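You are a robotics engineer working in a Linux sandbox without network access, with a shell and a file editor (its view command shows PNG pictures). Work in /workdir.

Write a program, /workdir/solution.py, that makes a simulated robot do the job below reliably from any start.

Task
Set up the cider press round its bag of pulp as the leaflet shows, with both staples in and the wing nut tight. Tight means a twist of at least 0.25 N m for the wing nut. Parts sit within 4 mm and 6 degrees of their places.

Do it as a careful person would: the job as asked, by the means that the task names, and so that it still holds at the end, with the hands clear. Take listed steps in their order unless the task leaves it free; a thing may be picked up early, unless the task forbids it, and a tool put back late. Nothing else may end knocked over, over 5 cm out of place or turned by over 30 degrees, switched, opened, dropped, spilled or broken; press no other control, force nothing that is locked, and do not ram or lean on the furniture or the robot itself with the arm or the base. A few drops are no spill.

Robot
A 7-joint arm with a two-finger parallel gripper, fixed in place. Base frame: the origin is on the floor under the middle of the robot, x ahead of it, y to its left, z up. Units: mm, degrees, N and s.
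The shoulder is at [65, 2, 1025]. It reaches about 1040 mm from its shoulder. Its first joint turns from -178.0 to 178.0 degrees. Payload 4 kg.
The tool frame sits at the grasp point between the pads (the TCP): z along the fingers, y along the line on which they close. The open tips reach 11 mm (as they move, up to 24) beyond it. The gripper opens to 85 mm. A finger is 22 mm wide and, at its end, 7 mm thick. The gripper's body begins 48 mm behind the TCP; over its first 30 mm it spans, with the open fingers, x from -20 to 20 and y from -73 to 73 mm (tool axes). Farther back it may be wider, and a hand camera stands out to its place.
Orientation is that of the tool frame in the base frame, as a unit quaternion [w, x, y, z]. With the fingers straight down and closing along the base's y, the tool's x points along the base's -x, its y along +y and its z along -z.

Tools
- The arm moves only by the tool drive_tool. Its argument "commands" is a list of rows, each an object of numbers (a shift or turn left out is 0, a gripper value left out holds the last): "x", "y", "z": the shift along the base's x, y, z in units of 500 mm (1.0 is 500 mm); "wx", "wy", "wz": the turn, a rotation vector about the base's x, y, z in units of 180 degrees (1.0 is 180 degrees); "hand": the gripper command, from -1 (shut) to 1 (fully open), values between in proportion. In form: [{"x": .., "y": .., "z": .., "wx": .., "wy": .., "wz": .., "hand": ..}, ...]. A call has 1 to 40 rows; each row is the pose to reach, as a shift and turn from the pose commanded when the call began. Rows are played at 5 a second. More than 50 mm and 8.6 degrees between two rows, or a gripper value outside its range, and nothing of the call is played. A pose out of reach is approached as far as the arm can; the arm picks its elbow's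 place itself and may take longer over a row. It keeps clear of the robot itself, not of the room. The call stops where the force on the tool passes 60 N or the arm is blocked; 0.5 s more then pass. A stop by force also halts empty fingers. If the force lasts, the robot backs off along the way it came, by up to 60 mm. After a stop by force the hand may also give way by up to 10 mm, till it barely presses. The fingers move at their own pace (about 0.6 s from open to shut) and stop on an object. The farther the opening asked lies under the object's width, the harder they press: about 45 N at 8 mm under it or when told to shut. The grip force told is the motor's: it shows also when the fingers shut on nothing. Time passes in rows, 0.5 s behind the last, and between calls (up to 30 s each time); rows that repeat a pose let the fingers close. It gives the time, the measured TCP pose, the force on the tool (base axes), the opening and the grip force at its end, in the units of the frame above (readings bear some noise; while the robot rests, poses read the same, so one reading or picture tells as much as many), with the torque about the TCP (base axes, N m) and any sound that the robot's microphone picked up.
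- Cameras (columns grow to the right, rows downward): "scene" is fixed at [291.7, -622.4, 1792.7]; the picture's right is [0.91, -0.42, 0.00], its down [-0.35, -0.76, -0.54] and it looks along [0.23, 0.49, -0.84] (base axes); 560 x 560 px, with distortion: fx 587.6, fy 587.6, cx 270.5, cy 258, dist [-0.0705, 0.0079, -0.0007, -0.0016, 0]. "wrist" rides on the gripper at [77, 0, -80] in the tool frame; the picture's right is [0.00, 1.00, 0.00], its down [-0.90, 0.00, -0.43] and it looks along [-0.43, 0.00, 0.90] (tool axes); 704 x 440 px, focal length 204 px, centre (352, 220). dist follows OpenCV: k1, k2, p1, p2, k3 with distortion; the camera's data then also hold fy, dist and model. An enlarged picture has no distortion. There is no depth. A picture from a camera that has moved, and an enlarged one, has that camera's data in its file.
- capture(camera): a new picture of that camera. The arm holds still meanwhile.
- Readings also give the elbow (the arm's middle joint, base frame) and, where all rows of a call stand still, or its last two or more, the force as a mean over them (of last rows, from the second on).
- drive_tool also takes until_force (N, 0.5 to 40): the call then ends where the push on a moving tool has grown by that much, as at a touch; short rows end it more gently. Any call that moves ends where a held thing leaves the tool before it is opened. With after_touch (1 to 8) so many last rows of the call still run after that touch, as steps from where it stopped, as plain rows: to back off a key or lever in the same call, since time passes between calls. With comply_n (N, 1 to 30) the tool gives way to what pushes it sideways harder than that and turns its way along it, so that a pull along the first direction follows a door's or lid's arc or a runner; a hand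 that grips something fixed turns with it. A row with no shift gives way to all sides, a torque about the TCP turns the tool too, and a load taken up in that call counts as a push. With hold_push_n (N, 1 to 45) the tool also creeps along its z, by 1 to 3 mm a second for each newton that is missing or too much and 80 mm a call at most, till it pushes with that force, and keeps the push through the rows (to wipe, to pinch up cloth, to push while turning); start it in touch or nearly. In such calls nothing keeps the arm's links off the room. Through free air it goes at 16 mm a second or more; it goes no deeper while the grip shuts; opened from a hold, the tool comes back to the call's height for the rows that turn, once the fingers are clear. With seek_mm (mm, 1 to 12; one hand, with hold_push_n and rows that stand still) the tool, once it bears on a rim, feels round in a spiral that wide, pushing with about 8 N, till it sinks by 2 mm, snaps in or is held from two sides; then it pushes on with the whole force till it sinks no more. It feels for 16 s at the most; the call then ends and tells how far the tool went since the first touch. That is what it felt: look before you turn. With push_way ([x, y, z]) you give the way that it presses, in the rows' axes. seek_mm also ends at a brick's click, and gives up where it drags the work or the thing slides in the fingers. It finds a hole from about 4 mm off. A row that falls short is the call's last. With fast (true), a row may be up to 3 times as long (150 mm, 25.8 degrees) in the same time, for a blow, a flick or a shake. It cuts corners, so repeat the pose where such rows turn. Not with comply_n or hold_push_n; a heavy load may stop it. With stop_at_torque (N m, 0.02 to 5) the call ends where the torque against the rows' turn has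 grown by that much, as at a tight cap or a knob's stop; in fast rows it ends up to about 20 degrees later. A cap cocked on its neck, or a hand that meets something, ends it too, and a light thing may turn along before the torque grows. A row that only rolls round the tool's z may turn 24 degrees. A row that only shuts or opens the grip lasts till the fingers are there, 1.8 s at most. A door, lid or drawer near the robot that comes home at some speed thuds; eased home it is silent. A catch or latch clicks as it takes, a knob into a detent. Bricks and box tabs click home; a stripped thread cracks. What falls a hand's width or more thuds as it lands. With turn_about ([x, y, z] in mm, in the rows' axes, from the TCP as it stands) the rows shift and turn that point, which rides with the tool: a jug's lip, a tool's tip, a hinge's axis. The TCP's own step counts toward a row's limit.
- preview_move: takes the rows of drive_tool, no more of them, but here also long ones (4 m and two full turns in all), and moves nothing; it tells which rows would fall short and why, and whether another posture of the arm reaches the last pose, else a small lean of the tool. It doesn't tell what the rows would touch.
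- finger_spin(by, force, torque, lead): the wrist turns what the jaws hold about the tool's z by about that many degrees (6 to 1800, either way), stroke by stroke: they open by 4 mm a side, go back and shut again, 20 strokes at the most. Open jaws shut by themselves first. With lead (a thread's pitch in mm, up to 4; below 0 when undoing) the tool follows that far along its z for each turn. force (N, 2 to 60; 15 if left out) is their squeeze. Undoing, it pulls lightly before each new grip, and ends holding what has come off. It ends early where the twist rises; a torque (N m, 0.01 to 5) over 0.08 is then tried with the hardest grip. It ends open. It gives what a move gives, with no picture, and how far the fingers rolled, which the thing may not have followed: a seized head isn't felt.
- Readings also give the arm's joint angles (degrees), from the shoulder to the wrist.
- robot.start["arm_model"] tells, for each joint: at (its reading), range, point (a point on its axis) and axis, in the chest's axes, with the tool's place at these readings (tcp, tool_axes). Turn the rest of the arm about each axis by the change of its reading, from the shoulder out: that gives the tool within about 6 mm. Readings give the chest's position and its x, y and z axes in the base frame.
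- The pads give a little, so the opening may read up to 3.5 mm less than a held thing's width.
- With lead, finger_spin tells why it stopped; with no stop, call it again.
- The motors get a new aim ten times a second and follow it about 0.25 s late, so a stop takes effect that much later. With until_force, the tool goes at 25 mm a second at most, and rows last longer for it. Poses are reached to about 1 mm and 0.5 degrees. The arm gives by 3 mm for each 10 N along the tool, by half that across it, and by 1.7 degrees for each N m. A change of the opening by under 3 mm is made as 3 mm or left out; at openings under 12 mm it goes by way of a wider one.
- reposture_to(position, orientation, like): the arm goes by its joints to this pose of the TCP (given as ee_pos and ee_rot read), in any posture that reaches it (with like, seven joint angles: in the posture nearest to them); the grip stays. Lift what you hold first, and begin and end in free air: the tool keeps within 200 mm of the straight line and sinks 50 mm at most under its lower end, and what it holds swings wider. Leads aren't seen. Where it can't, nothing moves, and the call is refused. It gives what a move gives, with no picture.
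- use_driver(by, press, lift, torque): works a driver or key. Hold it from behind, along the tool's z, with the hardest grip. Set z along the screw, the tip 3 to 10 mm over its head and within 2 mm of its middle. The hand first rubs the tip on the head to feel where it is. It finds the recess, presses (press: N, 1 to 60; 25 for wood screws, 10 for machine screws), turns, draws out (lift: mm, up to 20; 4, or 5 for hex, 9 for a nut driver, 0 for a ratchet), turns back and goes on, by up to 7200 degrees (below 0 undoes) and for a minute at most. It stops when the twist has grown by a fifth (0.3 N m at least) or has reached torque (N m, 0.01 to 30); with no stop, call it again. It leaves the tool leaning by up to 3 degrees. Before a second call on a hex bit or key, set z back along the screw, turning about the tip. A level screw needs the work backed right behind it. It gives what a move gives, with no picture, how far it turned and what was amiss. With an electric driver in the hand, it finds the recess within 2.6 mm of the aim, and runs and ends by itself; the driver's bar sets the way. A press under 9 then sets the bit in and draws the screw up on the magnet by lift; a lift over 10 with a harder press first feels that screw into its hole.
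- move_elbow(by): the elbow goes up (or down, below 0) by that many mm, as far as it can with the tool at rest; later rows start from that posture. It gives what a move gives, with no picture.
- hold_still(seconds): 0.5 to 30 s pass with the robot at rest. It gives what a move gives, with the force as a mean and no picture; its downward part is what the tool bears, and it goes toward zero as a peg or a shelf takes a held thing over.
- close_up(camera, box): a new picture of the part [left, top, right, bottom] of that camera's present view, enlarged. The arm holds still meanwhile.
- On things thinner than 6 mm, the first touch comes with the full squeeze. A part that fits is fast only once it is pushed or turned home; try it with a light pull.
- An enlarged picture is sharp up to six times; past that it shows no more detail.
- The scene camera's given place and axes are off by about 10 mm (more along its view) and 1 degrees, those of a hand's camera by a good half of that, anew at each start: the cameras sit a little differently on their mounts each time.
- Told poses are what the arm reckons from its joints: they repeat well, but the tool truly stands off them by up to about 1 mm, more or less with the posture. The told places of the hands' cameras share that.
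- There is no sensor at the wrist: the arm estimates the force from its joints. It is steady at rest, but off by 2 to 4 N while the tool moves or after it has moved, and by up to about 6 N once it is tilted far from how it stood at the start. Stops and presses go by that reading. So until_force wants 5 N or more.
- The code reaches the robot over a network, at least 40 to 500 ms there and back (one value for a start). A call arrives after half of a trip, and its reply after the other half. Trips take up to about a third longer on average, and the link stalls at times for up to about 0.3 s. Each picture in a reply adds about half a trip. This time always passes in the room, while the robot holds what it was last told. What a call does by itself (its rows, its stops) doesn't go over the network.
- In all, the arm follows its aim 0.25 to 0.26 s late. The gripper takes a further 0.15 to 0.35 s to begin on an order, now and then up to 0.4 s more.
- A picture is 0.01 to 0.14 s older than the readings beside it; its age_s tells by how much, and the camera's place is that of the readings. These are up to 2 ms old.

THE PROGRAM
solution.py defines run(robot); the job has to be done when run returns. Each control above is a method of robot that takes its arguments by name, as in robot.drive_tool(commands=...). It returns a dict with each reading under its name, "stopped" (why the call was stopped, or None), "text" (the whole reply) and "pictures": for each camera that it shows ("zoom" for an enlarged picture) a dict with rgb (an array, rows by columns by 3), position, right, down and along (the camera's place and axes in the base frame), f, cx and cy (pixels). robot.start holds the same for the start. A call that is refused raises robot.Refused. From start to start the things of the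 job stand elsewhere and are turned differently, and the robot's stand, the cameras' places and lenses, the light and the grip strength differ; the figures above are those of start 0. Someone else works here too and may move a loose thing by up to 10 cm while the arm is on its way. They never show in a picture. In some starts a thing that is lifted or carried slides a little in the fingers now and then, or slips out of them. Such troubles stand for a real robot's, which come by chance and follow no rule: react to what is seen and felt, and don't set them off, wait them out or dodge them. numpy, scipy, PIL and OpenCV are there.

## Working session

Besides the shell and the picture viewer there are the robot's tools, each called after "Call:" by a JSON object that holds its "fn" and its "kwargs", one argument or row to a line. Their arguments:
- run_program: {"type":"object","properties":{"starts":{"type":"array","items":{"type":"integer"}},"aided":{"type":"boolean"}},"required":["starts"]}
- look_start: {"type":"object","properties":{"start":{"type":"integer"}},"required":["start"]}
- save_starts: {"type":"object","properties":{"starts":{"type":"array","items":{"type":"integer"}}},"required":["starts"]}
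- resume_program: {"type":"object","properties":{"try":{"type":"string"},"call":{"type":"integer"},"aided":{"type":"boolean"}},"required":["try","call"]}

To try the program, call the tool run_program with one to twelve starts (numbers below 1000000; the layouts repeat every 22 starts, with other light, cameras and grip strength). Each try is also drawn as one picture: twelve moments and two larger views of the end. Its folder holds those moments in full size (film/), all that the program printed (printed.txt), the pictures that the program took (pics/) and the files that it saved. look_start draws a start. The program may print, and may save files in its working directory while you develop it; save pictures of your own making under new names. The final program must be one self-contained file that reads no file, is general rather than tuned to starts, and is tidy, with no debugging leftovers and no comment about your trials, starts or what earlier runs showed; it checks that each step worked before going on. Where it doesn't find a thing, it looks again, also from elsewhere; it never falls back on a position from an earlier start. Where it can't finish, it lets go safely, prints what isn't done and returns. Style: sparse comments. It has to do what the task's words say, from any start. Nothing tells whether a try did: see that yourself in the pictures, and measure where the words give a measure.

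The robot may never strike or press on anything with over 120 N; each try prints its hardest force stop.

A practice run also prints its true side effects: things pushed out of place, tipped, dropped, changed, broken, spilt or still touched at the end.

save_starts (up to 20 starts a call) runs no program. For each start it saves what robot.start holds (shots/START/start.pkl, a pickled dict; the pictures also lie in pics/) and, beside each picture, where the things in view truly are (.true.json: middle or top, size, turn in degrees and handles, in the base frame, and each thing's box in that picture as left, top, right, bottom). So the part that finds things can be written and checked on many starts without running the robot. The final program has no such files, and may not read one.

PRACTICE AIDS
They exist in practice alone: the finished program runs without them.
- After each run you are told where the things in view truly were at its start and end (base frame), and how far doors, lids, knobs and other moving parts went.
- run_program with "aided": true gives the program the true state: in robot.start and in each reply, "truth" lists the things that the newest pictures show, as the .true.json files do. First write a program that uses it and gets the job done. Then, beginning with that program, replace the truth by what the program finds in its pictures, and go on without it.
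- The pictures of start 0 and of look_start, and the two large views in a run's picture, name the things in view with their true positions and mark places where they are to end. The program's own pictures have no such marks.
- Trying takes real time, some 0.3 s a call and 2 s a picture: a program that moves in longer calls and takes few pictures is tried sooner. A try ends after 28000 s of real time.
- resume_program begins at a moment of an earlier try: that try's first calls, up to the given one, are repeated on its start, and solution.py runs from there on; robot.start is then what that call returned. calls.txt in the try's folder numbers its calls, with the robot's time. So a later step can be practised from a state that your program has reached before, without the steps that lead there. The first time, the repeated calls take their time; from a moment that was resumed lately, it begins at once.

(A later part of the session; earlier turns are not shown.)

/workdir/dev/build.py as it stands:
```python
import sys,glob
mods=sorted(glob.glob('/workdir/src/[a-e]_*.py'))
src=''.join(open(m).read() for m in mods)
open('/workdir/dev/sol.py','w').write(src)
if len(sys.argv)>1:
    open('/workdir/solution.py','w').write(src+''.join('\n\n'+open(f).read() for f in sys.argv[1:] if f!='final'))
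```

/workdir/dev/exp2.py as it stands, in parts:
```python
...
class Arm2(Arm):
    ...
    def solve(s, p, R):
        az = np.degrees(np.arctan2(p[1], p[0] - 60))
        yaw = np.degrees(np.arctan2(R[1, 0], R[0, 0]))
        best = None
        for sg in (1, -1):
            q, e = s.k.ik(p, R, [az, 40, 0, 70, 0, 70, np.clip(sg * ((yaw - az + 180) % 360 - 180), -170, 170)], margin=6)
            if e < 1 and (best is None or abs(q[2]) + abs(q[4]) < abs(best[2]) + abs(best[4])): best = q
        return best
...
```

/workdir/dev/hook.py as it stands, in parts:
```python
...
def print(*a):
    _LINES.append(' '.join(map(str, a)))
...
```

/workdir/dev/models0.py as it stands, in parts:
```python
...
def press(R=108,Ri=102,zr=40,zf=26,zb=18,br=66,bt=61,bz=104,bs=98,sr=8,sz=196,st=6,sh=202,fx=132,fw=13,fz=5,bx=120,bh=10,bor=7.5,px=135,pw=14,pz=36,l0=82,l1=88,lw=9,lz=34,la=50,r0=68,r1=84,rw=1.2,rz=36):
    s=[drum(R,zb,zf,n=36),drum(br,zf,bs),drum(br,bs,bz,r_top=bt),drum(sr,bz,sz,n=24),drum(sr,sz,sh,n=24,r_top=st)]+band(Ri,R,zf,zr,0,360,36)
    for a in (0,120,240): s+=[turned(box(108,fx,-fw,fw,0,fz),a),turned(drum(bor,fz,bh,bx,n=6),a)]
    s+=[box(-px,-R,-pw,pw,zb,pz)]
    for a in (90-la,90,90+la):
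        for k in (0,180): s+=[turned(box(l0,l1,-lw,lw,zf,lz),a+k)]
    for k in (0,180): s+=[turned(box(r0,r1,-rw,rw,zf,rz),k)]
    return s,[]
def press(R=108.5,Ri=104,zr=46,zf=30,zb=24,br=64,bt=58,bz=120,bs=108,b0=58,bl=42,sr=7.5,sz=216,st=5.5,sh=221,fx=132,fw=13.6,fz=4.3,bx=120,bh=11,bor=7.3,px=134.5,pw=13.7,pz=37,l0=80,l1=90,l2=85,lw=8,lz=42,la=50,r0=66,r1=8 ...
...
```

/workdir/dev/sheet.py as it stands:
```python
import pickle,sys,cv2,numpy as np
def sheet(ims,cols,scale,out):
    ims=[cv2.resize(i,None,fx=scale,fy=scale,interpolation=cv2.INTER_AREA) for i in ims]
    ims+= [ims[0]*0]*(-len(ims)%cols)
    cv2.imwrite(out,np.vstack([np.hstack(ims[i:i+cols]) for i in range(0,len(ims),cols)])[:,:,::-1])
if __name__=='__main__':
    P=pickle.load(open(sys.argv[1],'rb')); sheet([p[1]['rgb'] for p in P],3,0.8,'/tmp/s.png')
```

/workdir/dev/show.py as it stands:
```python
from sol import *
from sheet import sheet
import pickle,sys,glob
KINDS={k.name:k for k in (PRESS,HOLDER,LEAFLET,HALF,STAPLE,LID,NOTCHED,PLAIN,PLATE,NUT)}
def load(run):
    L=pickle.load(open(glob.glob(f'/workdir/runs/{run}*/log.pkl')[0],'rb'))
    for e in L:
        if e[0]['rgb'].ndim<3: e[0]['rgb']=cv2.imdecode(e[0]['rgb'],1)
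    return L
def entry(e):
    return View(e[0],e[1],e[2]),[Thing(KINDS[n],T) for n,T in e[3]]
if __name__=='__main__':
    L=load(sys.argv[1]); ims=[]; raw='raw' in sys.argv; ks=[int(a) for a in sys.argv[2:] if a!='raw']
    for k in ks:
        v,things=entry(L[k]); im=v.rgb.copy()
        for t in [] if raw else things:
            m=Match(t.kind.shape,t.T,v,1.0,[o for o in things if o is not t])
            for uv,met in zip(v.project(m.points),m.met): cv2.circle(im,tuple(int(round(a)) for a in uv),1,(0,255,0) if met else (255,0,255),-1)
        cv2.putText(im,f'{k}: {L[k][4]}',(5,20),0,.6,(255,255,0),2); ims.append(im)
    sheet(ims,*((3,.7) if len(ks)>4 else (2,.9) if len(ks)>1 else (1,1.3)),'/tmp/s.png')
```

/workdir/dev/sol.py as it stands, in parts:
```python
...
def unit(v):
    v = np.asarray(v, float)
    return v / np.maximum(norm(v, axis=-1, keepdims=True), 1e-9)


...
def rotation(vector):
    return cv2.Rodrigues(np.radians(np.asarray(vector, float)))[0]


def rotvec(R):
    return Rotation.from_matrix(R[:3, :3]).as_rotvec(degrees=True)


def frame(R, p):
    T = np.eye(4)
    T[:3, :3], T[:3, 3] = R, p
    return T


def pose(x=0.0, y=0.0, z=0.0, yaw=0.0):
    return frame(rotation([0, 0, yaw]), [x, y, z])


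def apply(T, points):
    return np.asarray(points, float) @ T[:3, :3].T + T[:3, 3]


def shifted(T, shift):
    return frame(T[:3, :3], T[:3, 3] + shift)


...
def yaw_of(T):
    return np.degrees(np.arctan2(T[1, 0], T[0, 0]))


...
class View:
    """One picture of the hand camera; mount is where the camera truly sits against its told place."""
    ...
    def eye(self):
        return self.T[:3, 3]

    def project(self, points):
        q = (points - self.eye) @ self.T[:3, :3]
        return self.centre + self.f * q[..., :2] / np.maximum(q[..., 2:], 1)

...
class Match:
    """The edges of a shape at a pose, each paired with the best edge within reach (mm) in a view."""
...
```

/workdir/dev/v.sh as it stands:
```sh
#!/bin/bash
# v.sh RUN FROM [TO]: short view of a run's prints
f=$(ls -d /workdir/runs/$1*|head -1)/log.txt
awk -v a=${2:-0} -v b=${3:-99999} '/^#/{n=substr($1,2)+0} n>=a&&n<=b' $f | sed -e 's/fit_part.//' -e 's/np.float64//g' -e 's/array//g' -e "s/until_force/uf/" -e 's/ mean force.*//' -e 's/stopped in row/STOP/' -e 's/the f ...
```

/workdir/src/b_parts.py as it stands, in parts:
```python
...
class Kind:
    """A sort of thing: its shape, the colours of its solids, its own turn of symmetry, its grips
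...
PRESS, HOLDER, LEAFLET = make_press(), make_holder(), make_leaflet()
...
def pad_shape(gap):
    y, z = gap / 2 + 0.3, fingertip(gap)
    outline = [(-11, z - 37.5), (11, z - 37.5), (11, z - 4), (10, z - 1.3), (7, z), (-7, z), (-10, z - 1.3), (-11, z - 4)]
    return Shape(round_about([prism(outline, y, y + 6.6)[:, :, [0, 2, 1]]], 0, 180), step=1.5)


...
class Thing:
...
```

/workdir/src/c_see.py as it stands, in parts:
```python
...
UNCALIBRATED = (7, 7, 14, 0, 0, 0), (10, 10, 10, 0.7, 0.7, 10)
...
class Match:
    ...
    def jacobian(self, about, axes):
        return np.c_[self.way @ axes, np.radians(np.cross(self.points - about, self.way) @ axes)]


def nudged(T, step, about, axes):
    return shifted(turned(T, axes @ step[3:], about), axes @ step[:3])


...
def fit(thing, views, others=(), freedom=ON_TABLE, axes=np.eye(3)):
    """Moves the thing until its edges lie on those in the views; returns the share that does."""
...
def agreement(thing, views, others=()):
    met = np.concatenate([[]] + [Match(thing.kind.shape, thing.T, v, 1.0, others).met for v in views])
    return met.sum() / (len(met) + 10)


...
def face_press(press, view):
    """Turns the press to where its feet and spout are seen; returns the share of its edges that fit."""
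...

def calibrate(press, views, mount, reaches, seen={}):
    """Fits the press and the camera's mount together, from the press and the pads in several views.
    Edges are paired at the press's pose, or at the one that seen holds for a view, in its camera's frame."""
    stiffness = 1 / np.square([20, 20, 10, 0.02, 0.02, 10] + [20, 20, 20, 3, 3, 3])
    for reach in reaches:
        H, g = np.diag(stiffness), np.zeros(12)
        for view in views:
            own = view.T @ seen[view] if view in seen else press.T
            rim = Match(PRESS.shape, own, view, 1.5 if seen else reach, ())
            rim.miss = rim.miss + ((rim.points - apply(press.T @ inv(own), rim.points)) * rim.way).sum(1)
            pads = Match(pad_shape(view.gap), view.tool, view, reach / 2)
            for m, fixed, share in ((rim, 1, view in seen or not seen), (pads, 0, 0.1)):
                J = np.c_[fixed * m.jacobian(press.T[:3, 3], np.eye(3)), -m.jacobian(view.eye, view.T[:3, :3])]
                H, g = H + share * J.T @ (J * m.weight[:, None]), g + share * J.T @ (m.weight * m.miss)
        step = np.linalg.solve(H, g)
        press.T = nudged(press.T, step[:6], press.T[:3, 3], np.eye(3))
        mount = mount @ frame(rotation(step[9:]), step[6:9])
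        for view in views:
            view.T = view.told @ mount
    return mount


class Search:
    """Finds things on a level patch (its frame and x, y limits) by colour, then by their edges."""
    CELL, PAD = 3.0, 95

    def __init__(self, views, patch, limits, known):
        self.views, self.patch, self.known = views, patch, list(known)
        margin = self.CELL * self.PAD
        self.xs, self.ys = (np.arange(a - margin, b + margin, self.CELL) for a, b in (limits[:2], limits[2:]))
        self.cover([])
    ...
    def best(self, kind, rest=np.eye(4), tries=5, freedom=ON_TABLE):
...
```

```bash
cd /workdir/dev; W=200 ./v.sh 016_start4 0 56 | grep -E "search|plan|TROU"; echo; W=190 ./v.sh 016_start5 90 104 | grep -v "search "
```

```text
 search press 0.50 (([509.9, -61.2, 841.2]), (0.6))
 search press 0.75 (([520.8, -49.3, 838.7]), (0.9))
 search press 0.72 (([505.3, -49.4, 837.9]), (0.8))
 search press 0.82 (([508. , -58.1, 838.6]), (0.9))
 search basket half 0.45 (([557.8, 165.4, 791.4]), (100.0))
 search basket half 0.08 (([193.1, -317.4, 791.4]), (-63.8))
 search leaflet 0.74 (([837.3, 208.9, 872.6]), (-7.5))
 search half lid 0.52 (([452.8, -515.4, 757.4]), (83.6))
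 search half lid 0.30 (([554.6, -344.8, 757.4]), (-102.4))
 search notched block 0.52 (([645.6, 344. , 753.4]), (6.7))
 search notched block 0.40 (([459.4, 338.4, 753.4]), (96.3))
 search plain block 0.54 (([357.3, -22.2, 752.4]), (96.7))
 search plain block 0.44 (([376.3, 274.9, 752.4]), (77.9))
 search pressure plate 0.53 (([701.3, -324.1, 751.4]), (-6.4))
 search wing nut 0.43 (([603.8, -492.4, 758.4]), (47.1))
 search staple holder 0.53 (([391.9, 128.3, 758.5]), (91.1))
 search staple holder 0.51 (([400. , -232.7, 758.2]), (90.5))
 search staple holder 0.51 (([400.2, -232.4, 758.2]), (90.6))
 plan basket half [557.8 165.4 791.4] cost 1.78 (([74.7, 0. , 116.3]), 29, ([21.9, 530.4, 856.8, -0. , 0. , -11.9]), ([3. , 452.9, 888.8, 0. , -0. , -1.7])) 0.1s
 search basket half 0.35 (([546.9, -233.3, 791.4]), (89.8))
 search half lid 0.32 (([553.5, -351.2, 757.4]), (-102.3))
 search notched block 0.18 (([572.3, -330.8, 753.4]), (-13.2))
 search staple holder 0.57 (([402. , -231.2, 758.2]), (91.2))
!! TROUBLE no basket half is in reach
#56 t130 part/search_round/look_down/travel/go/go n7 p[416.4 306.2 1053.3] F[0.9 3.3 0.3] M[-0.25, 0.2, -0.06] gap 28.4 gf 0.0 q[42 18 2 84 -1 72 1] 

#90 t227 survey/look_down/travel/go/go n12 p[521.5 333.4 1059.7] F[-0.9 1.3 0.2] M[-0.22, -0.18, -0.14] gap 15.2 gf 0.1 q[37 20 2 83 -1 55 1] 
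#91 pic33 survey/look_down
 fit half lid 0.79 moved [-0.1 -0.6 0. ] [-0. 0. -0.2] at [514.3 -541.3 757.5] yaw 30.5 tilt 0.0
 fit half lid 0.65 moved [0.3 0.4 0. ] [0. -0. -0.2] at [559.3 -353.5 757.5] yaw -82.5 tilt 0.0
 fit notched block 0.89 moved [-0.1 0.2 -0. ] [0. 0. -0.4] at [402.7 80.7 753.5] yaw 76.0 tilt 0.0
 fit notched block 0.62 moved [-1.2 0.3 -0. ] [-0. 0. -1.2] at [450.7 300.7 753.5] yaw 85.3 tilt 0.0
 fit plain block 0.75 moved [1.3 -1.2 0. ] [-0. -0. -1.] at [635.4 320.5 752.5] yaw 23.0 tilt 0.0
 fit plain block 0.70 moved [0.8 -0. -0. ] [0. 0. -0.3] at [543.4 236.2 752.5] yaw 83.0 tilt 0.0
 fit pressure plate 0.84 moved [-0.3 0.1 0. ] [-0. -0. 0.1] at [641.9 -467.9 751.5] yaw -12.3 tilt 0.0
 fit wing nut 0.78 moved [-0.3 -0.1 -0. ] [-0. -0. -0.5] at [696.1 -606.2 758.5] yaw 41.7 tilt 0.0
 plan staple [447.3 79.3 772.3] cost 1.16 (([-0. , 0. , 29.3]), 26, ([11.6, 395.5, 805.4, -0. , -0.1, 78.2]), ([-9.6, 604.8, 904. , -0.1, -0.1, -80.6])) 0.1s
#92 t233 take/travel/go/go n17 p[444.9 78.9 900.7] F[0.4 0.4 1. ] M[-0.11, 0.06, 0.09] gap 26.0 gf 0.0 q[10 22 -2 109 1 50 78] 
#93 pic34 take
 fit staple holder 0.89 moved [0.4 -0.1 0. ] [0. -0. 0.2] at [447.8 79.2 758.1] yaw 90.0 tilt 0.1
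#94 t234 take/go/go n2 p[446.7 78.4 875.9] F[1. 0.5 0.5] M[-0.03, 0.08, 0.08] gap 26.0 gf 0.0 q[10 24 -2 111 1 45 77] 
#95 t239 take/ease n15 {'uf': 10} p[446.8 79.3 806. ] F[0.4 -0.3 -0.3] M[0.07, 0.09, 0.12] gap 26.0 gf 0.1 q[10 32 -2 115 2 32 76] 
#96 pic35 take
 fit staple holder 0.92 moved [-0.3 -0.2 0. ] [-0. 0. -0.3] at [447.5 78.9 758.1] yaw 89.7 tilt 0.1
#97 t241 take n4 p[446.9 79.3 806.2] F[0.4 -0.3 -0.2] M[0.07, 0.09, 0.13] gap 8.0 gf 24.4 q[10 32 -2 115 2 32 76] 
#98 t243 take/go/go n7 p[446.1 79.3 847.3] F[0.4 0.8 0.8] M[-0.12, 0.03, -0.16] gap 0.0 gf 19.9 q[10 27 -3 113 2 39 77] STOP 5: the held thing left the tool; the commanded pose is now the me
!! TROUBLE the arm was stopped on its way (STOP 5: the held thing left the tool; the commanded pose is now the measured one)
!! TROUBLE the staple left the fingers
#99 t245 back_off n4 p[446.3 79.5 847.5] F[0.5 0.8 0.7] M[-0.12, 0.03, -0.17] gap 26.0 gf 0.1 q[10 27 -3 113 2 39 77] 
#100 t247 back_off n9 p[445.6 79.3 917.3] F[1. 0. -0.7] M[-0.12, 0.13, -0.07] gap 26.0 gf 0.2 q[9 20 -3 108 2 52 77] 
#101 t252 part/search_round/look_down/travel/go/go n20 p[377.1 65.1 1053.3] F[1. 1.4 -0.1] M[-0.16, 0.21, -0.04] gap 26.0 gf 0.0 q[12 -2 1 107 0 68 0] 
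#102 pic36 search_round/look_down
 fit notched block 0.78 moved [-0.7 -0.1 0. ] [0. 0. -0.1] at [402. 80.5 753.5] yaw 75.9 tilt 0.0
 fit notched block 0.91 moved [0.8 -0.1 -0. ] [-0. -0. -0.1] at [451.5 300.6 753.5] yaw 85.2 tilt 0.0
 fit plain block 0.77 moved [0.4 -0.1 -0. ] [-0. -0. -1.5] at [543.8 236.1 752.5] yaw 81.5 tilt 0.0
#103 t255 survey/look_down/travel/go/go n8 p[478.3 118.1 1092.8] F[-1.1 -0.7 0.8] M[-0.03, -0.18, -0.11] gap 26.0 gf 0.1 q[15 13 -1 84 0 78 0] 
#104 pic37 survey/look_down
```

```bash
cd /workdir/dev; for s in 0 2 3 4 5 6 7 8; do echo "$s $(grep -h '^mount' ../runs/016_start$s/log.txt | sed 's/np.float64//;s/array//') gf: $(grep -E ' take n4|/take n4' ../runs/016_start$s/log.txt | sed 's/.* gf \([0-9.]*\).*/\1/' | tr '\n' ' ')"; done; python3 show.py 016_start4 1 2 3 4
```

```text
0 mount [-4.4 -1.4 -2.9] [0.1 0.4 0. ] press (([615.7, -49.7, 741.4]), (-0.010622948010499107)) cpu 35 gf: 44.9 44.3 44.8 44.2 44.6 44.5 44.5 44.5 44.7 45.1 44.6 45.0 45.2 
2 mount [2.8 2.6 7.4] [-0.  -0.7  0.2] press (([614.9,  -1. , 740.4]), (0.06454021485544989)) cpu 32 gf: 38.0 38.1 37.6 37.6 38.1 38.3 37.7 37.9 37.4 38.2 38.0 38.1 37.6 
3 mount [ 2.6  0.  -9.5] [-0.2  0.1  0.2] press (([564. ,  -0.8, 741. ]), (-0.1022916549355009)) cpu 23 gf: 43.2 43.8 44.0 43.4 43.9 
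4 mount [ -4.7   1.8 -12.1] [-0.1 -0.4 -0.5] press (([514. , -50.6, 740.4]), (1.3184859714558246)) cpu 92 gf: 25.9 
5 mount [-3.3  8.2 13.2] [ 0.1 -0.1 -0.2] press (([ 566.3, -101.1,  740.5]), (-0.25922862822005904)) cpu 28 gf: 24.7 24.6 24.2 24.4 
6 mount [ 0.5 -7.1  3.4] [ 0.4 -0.8 -0.2] press (([565.4, -99.8, 740.2]), (-0.04722317744838371)) cpu 26 gf: 39.0 
7 mount [-0.9 -2.3 -9.1] [ 0.  -0.1 -1.1] press (([515.1,  -1.2, 740. ]), (0.06941158897811102)) cpu 40 gf: 34.1 33.7 33.6 34.2 33.5 34.3 34.1 33.3 34.0 33.7 33.7 33.7 33.6 33.8 33.9 33.8 34.0 
8 mount [-1.6  4.5 -9.5] [-0.4  0.6  0.2] press (([565.8,  50.4, 739.7]), (0.06595182269849181)) cpu 20 gf: 43.0 
```

View /tmp/s.png

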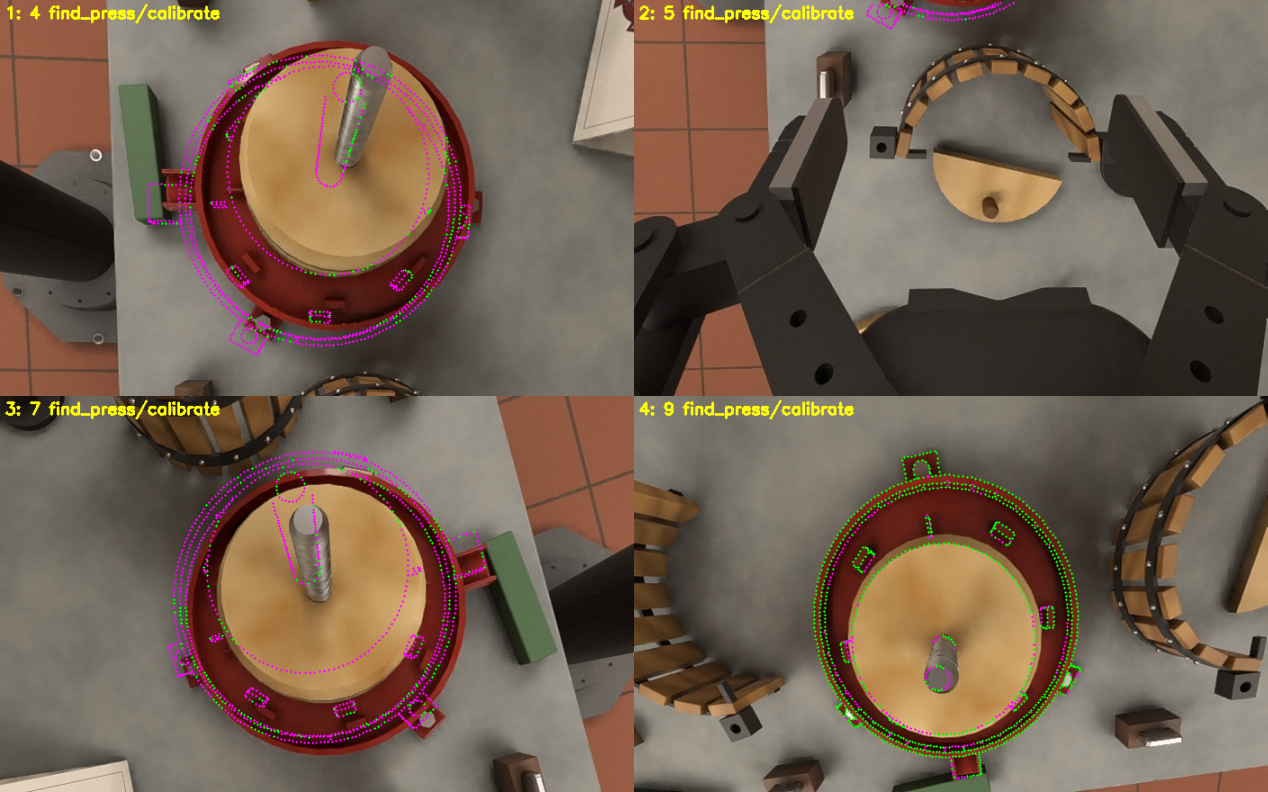

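```bash
cd /workdir/dev; cat > t_cal.py <<'EOF'
from show import *
np.set_printoptions(suppress=True, precision=2, linewidth=200)
L=load(sys.argv[1]); mount=L[6][2]
ims=[]
for M in (mount, np.eye(4)):
    v=View(L[2][0],L[2][1],M); im=v.rgb.copy()
    m=Match(pad_shape(v.gap),v.tool,v,0.5)
    for uv,met in zip(v.project(m.points),m.met): cv2.circle(im,tuple(int(round(a)) for a in uv),1,(0,255,0) if met else (255,0,255),-1)
    print(m.met.mean(), v.gap); ims.append(im)
sheet(ims,2,.95,'/tmp/s.png')
EOF
python3 t_cal.py 016_start4
```

```text
0.23622047244094488 85.5
0.2559055118110236 85.5
```

View /tmp/s.png

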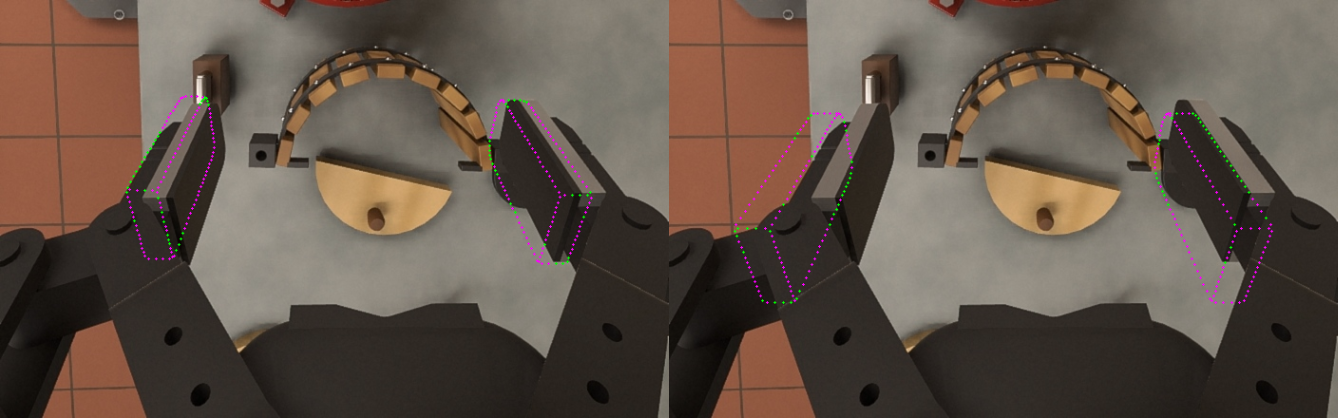

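```bash
cd /workdir; python3 - <<'EOF'
p='src/c_see.py'; s=open(p).read()
a=s.index("def calibrate(press"); b=s.index("class Search:")
s=s[:a]+'''def find_pads(view):
    """The finger pads as this view shows them, whatever the camera's mount."""
    found = []
    for shift in [np.zeros(3), *(6 * np.eye(3)), *(-6 * np.eye(3))]:
        pads = Thing(Kind('pads', pad_shape(view.gap), []), shifted(view.tool, shift))
        for span in (7, 2):
            score = fit(pads, [view], None, ((span, span, span, 0, 0, 0), (5, 5, 5, 0.6, 0.6, 0.6)), view.T[:3, :3])
        found.append((score, pads))
    return max(found, key=lambda f: f[0])


def calibrate(press, sights, mount):
    """Fits the press and the camera's mount together. A sight is a view and a thing (the press or
    the pads) as found in that view alone; its edges are paired there."""
    stiffness, pairs = 1 / np.square([50, 50, 50, 0.02, 0.02, 50, 20, 20, 20, 2, 2, 2]), []
    for view, thing in sights:
        m = Match(thing.kind.shape, thing.T, view, 1.2, () if thing.kind is PRESS else None)
        rays = unit(apply(inv(view.T), m.points + m.way * m.miss[:, None]))
        pairs.append((view, thing.kind is PRESS, m, apply(inv(thing.T), m.points), rays, m.way @ view.T[:3, :3]))
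    for _ in range(8):
        H, g = np.diag(stiffness), -stiffness * np.r_[np.zeros(6), mount[:3, 3], rotvec(mount)]
        for view, fixed, m, points, rays, ways in pairs:
            T = view.told @ mount
            m.points, m.way = apply(press.T if fixed else view.tool, points), unit(ways - rays * m.miss[:, None] * 0) @ T[:3, :3].T
            reach = m.points - T[:3, 3]
            miss = ((norm(reach, axis=1)[:, None] * rays @ T[:3, :3].T - reach) * m.way).sum(1)
            J = np.c_[fixed * m.jacobian(press.T[:3, 3], np.eye(3)), -m.jacobian(T[:3, 3], T[:3, :3])]
            weight = m.weight * (1 if fixed else 0.2)
            H, g = H + J.T @ (J * weight[:, None]), g + J.T @ (weight * miss)
        step = np.linalg.solve(H, g)
        press.T = nudged(press.T, step[:6], press.T[:3, 3], np.eye(3))
        mount = mount @ frame(rotation(step[9:]), step[6:9])
    for view, _ in sights:
        view.T = view.told @ mount
    return mount


'''+s[b:]
s=s.replace("unit(ways - rays * m.miss[:, None] * 0) @ T[:3, :3].T","ways @ T[:3, :3].T")
open(p,'w').write(s)
EOF
cd dev; python3 build.py; cat > t_cal.py <<'EOF'
from show import *
import time
np.set_printoptions(suppress=True, precision=2, linewidth=200)
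for run in sys.argv[1:]:
    L=load(run); old=L[6][2]; t=time.time()
    P=[Thing(KINDS[n],T) for n,T in L[0][3]][0]
    views=[View(L[k][0],L[k][1],np.eye(4)) for k in (1,3,4)]; sights=[]
    for v in views:
        own=Search([v],P.T,(-30,30,-30,30),[]).best(PRESS,tries=3,freedom=UNCALIBRATED)[1]; face_press(own,v); sights.append((v,own))
    P.T=pose(*own.T[:3,3],yaw_of(own.T))
    m0=calibrate(P,sights,np.eye(4)); y0=yaw_of(P.T); a0=[round(agreement(P,[v]),2) for v in views]
    sights=[]
    for v in views:
        own=Thing(PRESS,P.T); fit(own,[v],(),UNCALIBRATED); sights.append((v,own))
    pv=View(L[2][0],L[2][1],m0); sc,pads=find_pads(pv)
    m1=calibrate(P,sights+[(pv,pads)],m0)
    print(run,'old',old[:3,3],rotvec(old),'\n   press only',m0[:3,3],rotvec(m0),round(y0,2),np.array(a0),'\n   joint',m1[:3,3],rotvec(m1),'pads',round(sc,2),round(Match(pad_shape(pv.gap),pv.tool,pv,1).met.mean(),2),P.T[:3,3],round(yaw_of(P.T),2),np.array([agreement(P,[v]) for v in views]),round(time.time()-t))
EOF
OMP_NUM_THREADS=1 python3 t_cal.py 016_start{0,2,3,4,5,6,7,8} 012
```

```text
016_start0 old [-4.36 -1.36 -2.91] [0.11 0.44 0.01] 
   press only [-4.31 -1.4  -2.95] [0.1  0.43 0.01] -0.01 [0.81 0.78 0.81] 
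   joint [-4.36 -2.   -1.64] [0.06 0.43 0.04] pads 0.86 0.87 [615.67 -49.67 740.17] -0.05 [0.81 0.79 0.81] 2
016_start2 old [2.77 2.59 7.45] [-0.   -0.72  0.23] 
   press only [2.45 2.92 7.43] [ 0.04 -0.72  0.36] 0.01 [0.81 0.82 0.82] 
   joint [2.78 2.51 7.56] [-0.01 -0.72  0.23] pads 0.89 0.88 [614.94  -1.03 740.27] 0.06 [0.8  0.81 0.82] 2
016_start3 old [ 2.62  0.02 -9.54] [-0.22  0.1   0.16] 
   press only [ 2.69  0.21 -9.46] [-0.19  0.09  0.13] -0.07 [0.79 0.77 0.81] 
   joint [ 2.6  -0.46 -8.8 ] [-0.26  0.1   0.16] pads 0.88 0.93 [563.99  -0.83 740.32] -0.1 [0.78 0.77 0.82] 2
016_start4 old [ -4.75   1.8  -12.13] [-0.07 -0.38 -0.51] 
   press only [ -6.36   1.62 -12.3 ] [-0.09 -0.48  0.51] 0.28 [0.82 0.75 0.83] 
   joint [ -6.86   0.91 -12.49] [-0.19 -0.53  0.89] pads 0.84 0.83 [514.21 -50.72 740.39] -0.1 [0.82 0.74 0.84] 2
016_start5 old [-3.25  8.25 13.22] [ 0.06 -0.1  -0.2 ] 
   press only [-3.29  8.5  13.34] [ 0.1  -0.08 -0.23] -0.25 [0.83 0.8  0.83] 
   joint [-2.91  6.79 13.52] [-0.15 -0.08 -0.39] pads 0.91 0.8 [ 566.25 -101.08  739.81] -0.1 [0.82 0.78 0.81] 2
016_start6 old [ 0.52 -7.15  3.36] [ 0.42 -0.76 -0.18] 
   press only [ 0.33 -6.86  3.35] [ 0.46 -0.72 -0.22] -0.0 [0.78 0.78 0.81] 
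   joint [ 0.52 -7.47  3.29] [ 0.36 -0.77 -0.14] pads 0.88 0.85 [565.41 -99.8  740.16] -0.09 [0.78 0.77 0.81] 2
016_start7 old [-0.94 -2.32 -9.1 ] [ 0.02 -0.13 -1.12] 
   press only [ 0.   -2.58 -9.05] [-0.01 -0.09 -1.69] 0.69 [0.82 0.73 0.79] 
   joint [-1.1  -3.4  -8.84] [-0.12 -0.18 -0.9 ] pads 0.83 0.85 [515.15  -1.25 739.63] -0.13 [0.81 0.75 0.8 ] 2
016_start8 old [-1.57  4.53 -9.47] [-0.41  0.62  0.21] 
   press only [-1.22  5.13 -9.45] [-0.32  0.66 -0.08] 0.4 [0.79 0.72 0.76] 
   joint [-1.63  4.06 -8.94] [-0.46  0.63  0.2 ] pads 0.83 0.83 [565.8   50.39 739.08] 0.09 [0.77 0.71 0.77] 2
012 old [-4.19 -3.81  4.32] [ 0.73 -0.16  0.32] 
   press only [-4.96 -3.8   4.04] [ 0.72 -0.18  0.77] -0.5 [0.79 0.78 0.79] 
   joint [-4.28 -4.25  4.83] [ 0.68 -0.14  0.32] pads 0.9 0.9 [514.28  50.74 739.76] -0.05 [0.8  0.74 0.8 ] 2
```

```bash
cd /workdir/dev; for s in 0 2 7; do echo "== $s"; grep -B2 "placed" ../runs/016_start$s/log.txt | grep -v "^--" | paste - - - | sed -e 's/  */ /g' -e 's/drift//' -e 's/moved.*\] at/at/' -e 's/placed.*//' | cut -c1-150; done; W=170 ./v.sh 016_start7 0 145 | grep -E "holder|staple|TROU" | head -30
```

```text
== 0
  [-0. -0.1 -0.1]	 fit basket half 0.74 at [615.9 -91.4 824.2] yaw -90.2 tilt 0.5	 
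  [-0.1 -0.1 -0.1]	 fit basket half 0.70 at [616.3 -8. 824.1] yaw 89.9 tilt 0.4	 
  [ 0.1 -0.5 -0.1]	 fit staple 0.71 at [526.4 -49.8 870. ] yaw 89.3 tilt 0.4	 
  [-0.3 0. -0.2]	 fit staple 0.67 at [706. -49.6 870. ] yaw -90.4 tilt 0.2	 
  [-0. -0.1 -0.1]	 fit half lid 0.81 at [617.2 -88.2 879.9] yaw -90.1 tilt 2.6	 
  [ 0. 0. -0.2]	 fit half lid 0.81 at [616.5 -10.4 881. ] yaw 89.8 tilt 0.4	 
  [ 0.2 -0.6 0.1]	 fit notched block 0.91 at [588.7 -50.9 892. ] yaw -90.1 tilt 0.3	 
  [-0. -0.4 -0.1]	 fit notched block 0.92 at [643.9 -50.7 891.4] yaw 89.6 tilt 0.3	 
  [-0.1 -0.1 -0.2]	 fit plain block 0.84 at [617.2 -74.7 909.4] yaw 0.0 tilt 1.3	 
  [-0.1 -0.1 -0. ]	 fit plain block 0.88 at [615.3 -27.3 909.2] yaw -0.2 tilt 0.9	 
  [-0.5 -0.3 -0.1]	 fit pressure plate 0.80 at [615.7 -49.5 935.6] yaw 30.0 tilt 0.6	 
  [-0. -0.3 -0.3]	 fit wing nut 0.81 at [615.9 -50.2 963.2] yaw 142.0 tilt 0.9	 
== 2
  [ 0.2 -0. -0.3]	 fit basket half 0.74 at [614.8 41. 822.9] yaw 89.8 tilt 0.5	 
  [-0.2 0.2 0.1]	 fit basket half 0.71 at [615.6 -43.2 823.1] yaw -89.9 tilt 0.3	 
  [ 0. 0.3 -0.2]	 fit staple 0.73 at [524.9 -0.8 868. ] yaw 93.0 tilt 0.3	 
  [-0. 0.1 -0.2]	 fit staple 0.80 at [704.8 -1.2 867.9] yaw -86.1 tilt 0.1	 
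  [-0.1 0.2 -0.4]	 fit half lid 0.71 at [615.7 -39.9 880.1] yaw -89.7 tilt 0.4	 
  [-0.2 -0.1 -0.2]	 fit half lid 0.81 at [615.1 38.3 879.7] yaw 89.8 tilt 0.2	 
  [-0.1 0.1 -0.2]	 fit notched block 0.91 at [586.6 -0.8 890.6] yaw -89.9 tilt 0.3	 
  [-0.2 0. -0.1]	 fit notched block 0.93 at [642.3 -0.8 890.7] yaw -89.8 tilt 0.3	 
  [-0.2 -0.1 -0.3]	 fit plain block 0.87 at [615.4 -25.4 908.7] yaw 0.3 tilt 0.9	 
  [ 0.2 0.3 -0.1]	 fit plain block 0.88 at [615.3 23. 907.6] yaw -0.1 tilt 1.5	 
  [ 0.2 0.1 -0.2]	 fit pressure plate 0.76 at [615.5 -0.8 934.2] yaw 31.1 tilt 0.4	 
  [ 0.1 -0. -0.4]	 fit wing nut 0.58 at [614.9 -1.2 962. ] yaw -2.1 tilt 0.2	 
== 7
  [ 0.2 -0.3 0.5]	 fit basket half 0.69 at [515.8 41.4 823.2] yaw 89.9 tilt 0.3	 
  [-0.4 -0.2 0.2]	 fit basket half 0.69 at [515.3 -43.6 823. ] yaw -90.1 tilt 0.6	 
  [-0.1 0.7 -0.5]	 fit staple 0.68 at [425.2 -0.2 867. ] yaw 90.5 tilt 0.2	 
  [-0.6 0.2 -0.6]	 fit staple 0.70 at [604.9 -0.7 868.1] yaw -90.1 tilt 0.4	 
  [-0.2 -0.3 0.2]	 fit half lid 0.67 at [515.1 37.3 879.5] yaw 90.6 tilt 1.1	 
  [ 0.2 -0.3 -0. ]	 fit half lid 0.82 at [516. -39.3 880. ] yaw -90.0 tilt 0.8	 
  [-0.6 0.4 -0.4]	 fit notched block 0.91 at [486. -1.3 890.5] yaw -89.8 tilt 0.6	 
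  [ 0.4 -0. 0.4]	 fit notched block 0.93 at [543.7 -0.1 890.9] yaw 90.1 tilt 0.2	 
  [-0.1 -0.4 0.3]	 fit plain block 0.88 at [514.9 22.7 909.1] yaw 3.1 tilt 0.8	 
  [-0.2 -0.6 0.2]	 fit plain block 0.88 at [514.4 -25.9 907.6] yaw 3.0 tilt 0.8	 
  [-0.1 -0.4 0.2]	 fit pressure plate 0.80 at [514.3 -1.3 934.4] yaw 29.8 tilt 0.3	 
  [-0.5 -0.1 -0.5]	 fit wing nut 0.84 at [514.5 -0.3 961.9] yaw -33.2 tilt 1.0	 
 search staple holder 0.51 (([397.7, 179. , 757.9]), (87.1))
 search staple holder 0.50 (([397.7, 179. , 757.9]), (87.1))
 search staple holder 0.58 (([397. , -182.1, 758.4]), (87.6))
!! TROUBLE the basket half sits badly in the fingers
!! TROUBLE the basket half sits badly in the fingers
!! TROUBLE the basket half sits badly in the fingers
!! TROUBLE the basket half sits badly in the fingers
!! TROUBLE the basket half sits badly in the fingers
!! TROUBLE the basket half sits badly in the fingers
 plan staple [397. -182.1 772.6] cost 0.97 (([-0. , 0. , 29.3]), 26, ([-28.4, 383.2, 805.8, -0. , 0. , -64.1]), ([-0.2, 365.5, 903.5, 0. , 0.1, -89.8])) 0.1s
 fit staple holder 0.83 moved [-0.8 1.9 -0. ] [-0. -0. 2.5] at [396.1 -180.3 758.4] yaw 90.0 tilt 0.1
 fit staple holder 0.92 moved [0.3 0.6 -0. ] [0. 0. 0.2] at [396.4 -179.7 758.4] yaw 90.2 tilt 0.1
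 fit staple 0.81 moved [-0.1 0.3 -3.1] [0.1 -0.1 0.1] at [425.2 -1. 1016.3] yaw 89.9 tilt 0.2
 fit staple 0.77 moved [0. 0.2 1. ] [0.4 -0.1 -0.2] at [425. -0.9 907.1] yaw 90.2 tilt 0.6
 fit staple 0.68 moved [0.2 -0. -2.8] [-0. 0.2 0.4] at [425.2 -0.2 867. ] yaw 90.5 tilt 0.2
 placed staple 0.68 2.8 0.4
 search staple holder 0.50 (([398.7, 179.3, 757.9]), (88.9))
 search staple holder 0.46 (([398.6, 179.2, 757.9]), (88.6))
!! TROUBLE no staple is in reach
```

```bash
cd /workdir/dev; f=../runs/016_start0/log.txt; n=$(grep -n "plan plain" $f | head -1 | cut -d: -f1); sed -n "$n,+30p" $f | sed -e 's/fit_part.//' -e 's/array//g' -e 's/ mean force.*//' -e 's/  */ /g' | cut -c1-180; grep -E "tighten" $f | tail -22 | sed -e 's/.*tighten//' -e 's/ mean force.*//' | cut -c1-120 | tail -8
```

```text
 plan plain block [684.4 322. 753.3] cost 1.46 (([-33., 0., 34.]), 42, ([ 28.6, 674. , 775.3, -0. , 0. , -29.9]), ([ -8. , 528.2, 933.4, -0. , 0. , 8. ])) 0.3s
 plan plain block [598.8 228. 753.4] cost 1.41 (([33., 0., 34.]), 42, ([ 25.2, 608.4, 775.4, -0. , -0. , 44.4]), ([ -7.1, 593.7, 933.3, -0. , 0. , 7.1])) 0.5s
#175 t421 take/travel/go/go n31 p[609.6 259. 870.3] F[-0.9 -0.8 -0.1] M[0.05, -0.04, 0.03] gap 41.6 gf 0.0 q[26 49 2 63 -1 68 45] 
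#176 pic59 take
 fit plain block 0.58 moved [ 0. 0.5 -0. ] [ 0. -0. 0.5] at [598.8 228.4 753.4] yaw 70.1 tilt 0.0
#177 t422 take/go/go n2 p[609. 258.5 845.5] F[-0.6 -0.6 1.3] M[-0.02, -0.01, -0.04] gap 41.6 gf 0.1 q[26 50 2 66 -2 64 46] 
#178 t427 take/ease n15 {'until_force': 10} p[609.1 259.3 775.1] F[-0.4 -0.7 -0.6] M[-0.1, -0.08, 0.03] gap 41.6 gf 0.0 q[26 56 1 69 -1 55 46] 
#179 pic60 take
 fit plain block 0.77 moved [-0.1 -1.4 -0. ] [ 0. 0. -0.6] at [598.7 227.1 753.4] yaw 69.5 tilt 0.0
#180 t428 take/ease n2 {'until_force': 10} p[609.3 257.7 774.9] F[-0.1 -1.3 -1.8] M[-0.01, 0.06, -0.01] gap 41.6 gf 0.1 q[26 56 1 69 -2 55 45] 
#181 t430 take n4 p[609.3 257.7 774.9] F[ 0.1 -1.3 -1.9] M[-0.04, 0.08, -0.02] gap 24.0 gf 44.7 q[26 56 1 69 -2 55 45] 
#182 t432 take/go/go n7 p[609.5 257.9 825.5] F[-0.3 -0.6 -0.9] M[0.05, 0.02, 0.0] gap 24.0 gf 44.2 q[26 52 1 67 -1 61 45] 
#183 t437 set_in_place/bring/travel/go/go n20 p[ 647.8 -74.2 1022.3] F[-1.4 -2.2 -0.4] M[0.27, -0.07, -0.02] gap 24.0 gf 44.9 q[ -1 42 16 50 -11 90 13] 
#184 pic61 set_in_place/bring/inspect_hold
 fit plain block 0.83 moved [-1.6 -0.2 3.4] [ 0.8 -1.6 0.3] at [614.1 -73.4 997.5] yaw -0.4 tilt 2.0
#185 t438 set_in_place/bring/go/go n2 p[ 648.4 -74.1 1027.5] F[ 0.3 -1.3 -0.2] M[0.15, 0.08, -0.1] gap 24.0 gf 45.0 q[ 0 40 16 52 -10 87 13] 
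#186 t442 set_in_place/bring/ease n13 {'until_force': 8} p[649.4 -74.1 952.3] F[ 0.2 -0.5 -0.9] M[0.03, 0.11, 0.03] gap 24.0 gf 45.0 q[ 0 42 16 63 -10 75 14] 
#187 pic62 set_in_place/bring/inspect_hold
 fit plain block 0.78 moved [ 0.3 -0.1 -0.5] [-0.2 0.3 -0. ] at [617.1 -74.4 927.2] yaw 0.1 tilt 0.3
 drift [ 0.1 -0.1 -0.1]
 fit notched block 0.66 moved [-0.5 -0.3 0.1] [-0.6 0.3 0.7] at [588.1 -50.7 891.8] yaw -89.4 tilt 0.5
 fit notched block 0.84 moved [-0.2 -0.4 0.7] [-0.4 -0.4 -0. ] at [643.7 -50.9 892.1] yaw 89.6 tilt 0.6
#188 t446 set_in_place/lower/ease n12 {'until_force': 7} p[649.1 -75.1 934.1] F[1.5 0. 5.4] M[-0.2, 0.56, -0.02] gap 24.0 gf 45.4 q[ 0 43 15 64 -10 73 14] 
#189 t448 set_in_place/release n4 p[649. -75. 934.] F[0.8 0.1 1. ] M[-0.17, 0.17, 0.02] gap 30.8 gf 0.0 q[ 0 43 15 64 -10 73 14] 
#190 t450 set_in_place/release/go/go n7 p[648.4 -75. 957.3] F[-0.9 -0.9 -1.6] M[0.01, -0.05, -0.01] gap 30.8 gf 0.0 q[ 0 42 16 62 -10 76 13] 
#191 t452 set_in_place/release/go/go n5 p[ 648.4 -75.3 1017.4] F[-0.4 0.5 0.1] M[-0.13, -0.01, -0.09] gap 30.8 gf 0.0 q[ 0 40 16 54 -10 86 13] 
#192 pic63 set_in_place
 drift [-0.1 -0.1 -0.2]
 fit plain block 0.84 moved [ 1.4 -0. -1.8] [ 1.1 -0.7 0.2] at [617.2 -74.7 909.4] yaw 0.0 tilt 1.3
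 placed plain block 0.84 2.5 1.3
 plan plain block [684.4 322. 753.3] cost 1.51 (([-33., 0., 34.]), 42, ([ 28.6, 674. , 775.3, -0. , 0. , -29.9]), ([ -2.8, 523.7, 933.4, -0. , 0. , 2.8])) 0.2s
 n5  p[615.  -49.6 976. ] F[-3.3 -0.5  0.2] M[-0.1, -0.39, 0.8] gap 32.0 gf 44.7 q[  9  38  27  68 -16  77 -62]  
 n0 {'seconds': 0.5} p[615.1 -49.6 976. ] F[-4.3  0.2  0.3] M[-0.11, -0.45, 0.63] gap 32.0 gf 44.9 q[  9  38  27  68 -16
 n0 {'seconds': 0.5} p[615.1 -49.6 975.9] F[-5.1  0.9  1.1] M[-0.11, -0.24, 0.54] gap 32.0 gf 44.3 q[  9  38  27  68 -16
 n0 {'seconds': 0.5} p[615.1 -49.6 975.9] F[-3.5  1.   1.3] M[-0.07, 0.5, 0.48] gap 32.0 gf 44.6 q[  9  38  27  68 -16  
 n5  p[615.1 -49.6 975.9] F[-3.6 -1.   0.1] M[0.03, 0.21, 1.26] gap 32.0 gf 45.0 q[  9  38  27  68 -16  78 -65]  
 n0 {'seconds': 0.5} p[615.  -49.6 975.9] F[-5.2 -0.9  0.5] M[0.01, -0.18, 0.89] gap 32.0 gf 44.7 q[  9  38  28  68 -16 
 n0 {'seconds': 0.5} p[615.  -49.6 975.9] F[-6.6 -0.1  1.7] M[-0.03, -0.13, 0.75] gap 32.0 gf 44.9 q[  9  38  28  68 -16
 n0 {'seconds': 0.5} p[615.  -49.6 975.9] F[-5.8 -0.1  2.1] M[0.0, 0.24, 0.74] gap 32.0 gf 44.6 q[  9  38  28  68 -16  7
```

```bash
cd /workdir/dev; W=200 ./v.sh 016_start6 38 51 | grep -vE "fit (half lid|plain|notch|press|wing)"; cat t_plan.py lay.py | head -70
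```

```text
#38 t109 set_in_place/release/go/go n7 p[565. -176. 918.8] F[-1.3 -0.2 -1.4] M[0.04, -0.14, 0.14] gap 18.5 gf 0.2 q[-16 37 8 78 -8 66 25] 
#39 t110 set_in_place/release/go/go n5 p[565.3 -175.7 978.8] F[-0.7 -1.5 -1.8] M[0.3, -0.2, 0.31] gap 18.5 gf 0.0 q[-16 34 8 72 -7 75 24] 
#40 pic16 set_in_place
 drift [0. -0.2 -0. ]
 fit basket half 0.72 moved [0.7 -0. -0.3] [-0.1 -0.2 -0.5] at [566.1 -142. 822.8] yaw -90.5 tilt 0.2
 placed basket half 0.72 0.8 0.5
 plan basket half [726.6 -117.5 791.2] cost 4.50 (([69.4, 27.8, 117.3]), 29, ([-7.4, 700.7, 857.5, -7.2, -3.5, -64.1]), ([-3.6, 478.7, 889.5, 3.2, -7.3, 23.6])) 0.2s
#41 t116 take/travel/go/go n19 p[749.7 -78.9 950.7] F[-0.5 -0.2 0.5] M[0.16, 0.03, 0.29] gap 29.6 gf 0.1 q[2 60 25 27 -14 92 -62] 
#42 pic17 take
 fit basket half 0.87 moved [-0.1 -0.1 -0. ] [0. 0. 0.1] at [726.5 -117.6 791.2] yaw -1.3 tilt 0.0
#43 t118 take/go/go n2 p[750.7 -81.3 927.1] F[-1. -2.4 -1.2] M[0.27, -0.08, 0.1] gap 29.6 gf 0.1 q[2 60 24 31 -14 87 -61] 
#44 t122 take/ease n15 {'uf': 10} p[757.5 -89.3 866. ] F[-0.8 -0.7 -0.2] M[0.26, -0.24, 0.14] gap 29.6 gf 0.2 q[2 62 24 38 -14 77 -60] STOP 15: touch
!! TROUBLE the fingers met something by the basket half
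#45 t123 back_off n4 p[757.4 -89.3 866. ] F[-0.3 -0.6 0.1] M[0.26, -0.28, 0.14] gap 29.6 gf 0.6 q[2 62 24 38 -14 77 -60] 
#46 t126 back_off n9 p[752.4 -80.1 935. ] F[0.3 -0.7 0.1] M[0.06, 0.04, 0.01] gap 29.6 gf 0.0 q[2 59 24 32 -14 87 -61] 
#47 t130 part/search_round/look_down/travel/go/go n18 p[618.8 -71.3 1027.4] F[-0.1 -1. -1.6] M[0.06, -0.09, 0.06] gap 29.6 gf 0.1 q[-2 22 9 86 -4 53 4] 
#48 pic18 search_round/look_down
 fit basket half 0.05 moved [5.6 -8.1 0. ] [-0. -0. 7.4] at [732.1 -125.7 791.2] yaw 6.0 tilt 0.0
 search basket half 0.81 (([795.3, -157.5, 791.2]), (1.9))
 search leaflet 0.00 None
 plan basket half [795.3 -157.5 791.2] cost inf None 0.4s
 plan basket half [795.3 -157.5 791.2] cost inf None 0.0s
!! TROUBLE no basket half is in reach
#49 t134 back_off n4 p[618.8 -71.3 1027.1] F[-0.1 -1.2 -1.6] M[0.09, -0.08, 0.07] gap 29.6 gf 0.0 q[-2 22 9 86 -4 53 4] 
#50 t136 part/search_round/look_down/travel/go/go n7 p[538.3 -61.6 1049.4] F[1.4 -0.4 -1.2] M[0.03, 0.21, -0.02] gap 29.6 gf 0.0 q[-1 18 9 84 -3 70 3] 
#51 pic19 search_round/look_down
 search leaflet 0.00 None
 plan basket half [795.3 -157.5 791.2] cost inf None 0.4s
 plan basket half [795.3 -157.5 791.2] cost inf None 0.0s
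!! TROUBLE no basket half is in reach
from sol import *
from lay import truth,to_thing
import pickle,sys,time
np.set_printoptions(suppress=True,precision=0,linewidth=160)
class R: pass
def world(s):
    r=R(); r.start=pickle.load(open(f'../shots/{s}/start.pkl','rb')); j=Job(r)
    j.parts=[x for x in map(to_thing,truth(s)) if x]
    st=[t for t in j.parts if t.kind is STAPLE]
    m=(st[0].middle+st[1].middle)/2; d=unit(st[0].middle-st[1].middle); n=np.array([d[1],-d[0],0]); n*=np.sign(n[0]); c=m+118*n
    j.press=Thing(PRESS,pose(c[0],c[1],740,np.degrees(np.arctan2(n[1],n[0]))))
    j.fixtures=[Thing(HOLDER,t.T@pose(z=-36)) for t in st]
    j.trodden=[t.middle[:2] for t in j.parts]
    return j
if __name__=='__main__':
  for s in map(int,sys.argv[1:]):
    j=world(s); out=[]; t0=time.time()
    for kind in STEPS:
        for _ in range(3):
            try: thing,grip,goal,final=j.choose(kind)
            except Trouble as e:
                out.append(kind.name[:5]+' NONE'); final=True
                if not j.loose(kind): break
                thing=j.loose(kind)[0]; goal=j.goals(kind)[0][0]
            else:
                a=angle_between(grip.T[:3,2],-UP)
                if a>8.5 or not final or grip.cost>2.5: out.append(f'{kind.name[:5]} {grip.cost:.1f}/{a:.0f}'+('' if final else f' RELAY{goal[:2,3]}'))
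            thing.T=goal
            if final: thing.place=int(np.argmin([norm((j.press.T @ place - goal)[:3] @ [*kind.shape.middle, 1]) for place in kind.places])); break
    print(s,' | '.join(out),round(time.time()-t0))
import json,numpy as np,cv2,pickle
import sys
sys.path.insert(0,'/workdir/dev')
from sol import *
KN={'basket half':HALF,'locking staple':STAPLE,'half lid':LID,'notched block':NOTCHED,'plain block':PLAIN,'pressure plate':PLATE,'wing nut':NUT}
def to_thing(t):
    k=KN.get(t['name'])
    if k is None: return None
    T=pose(*t['centre'],t['yaw'])@pose(*(-k.shape.middle))
    return Thing(k,T)
def truth(s):
    out={}
    for c in('wrist','scene'):
        for t in json.load(open(f'/workdir/shots/{s}/pics/000_{c}.true.json'))['things']:
            out[(t['name'],tuple(t['centre']))]=t
    return list(out.values())
if __name__=='__main__':
    tiles=[]
    for s in range(22):
        im=np.full((260,460,3),255,np.uint8)
        px=lambda p:np.c_[230-p[:,1]/2.7,260-(p[:,0]-300)/2.7].round().astype(np.int32)
        for t in truth(s):
            th=to_thing(t)
            if th is None:
                p=px(np.array([t['centre']]))[0]; cv2.circle(im,tuple(int(v) for v in p),4,(0,0,0),-1); print(s,t['name'],t['centre'],t['yaw']); continue
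            col={HALF:(0,100,200),STAPLE:(0,0,0),LID:(0,200,200),NOTCHED:(200,100,0),PLAIN:(0,160,0),PLATE:(90,90,90),NUT:(0,0,255)}[th.kind]
            for so in th.kind.shape.solids:
                cv2.fillConvexPoly(im,cv2.convexHull(px(apply(th.T,so.reshape(-1,3)))),col)
        st=[np.array(t['centre']) for t in truth(s) if t['name']=='locking staple']
        if len(st)==2:
            m=(st[0]+st[1])/2; d=unit(st[0]-st[1]); n=np.array([d[1],-d[0],0]); n*=np.sign(n[0]); c=m+118*n
            cv2.circle(im,tuple(int(v) for v in px(c[None])[0]),40,(0,0,160),1)
        for r in (780,900):
            cv2.circle(im,tuple(int(v) for v in px(np.array([[60,0,0]]))[0]),int((r-60)/2.7),(200,200,200),1)
        cv2.putText(im,str(s),(5,20),0,.7,(0,0,0),2); cv2.rectangle(im,(0,0),(459,259),(0,0,0))
        tiles.append(im)
    tiles+= [tiles[0]*0]*2
    cv2.imwrite('/tmp/lay.png',np.vstack([np.hstack(tiles[i:i+4]) for i in range(0,24,4)]))
```

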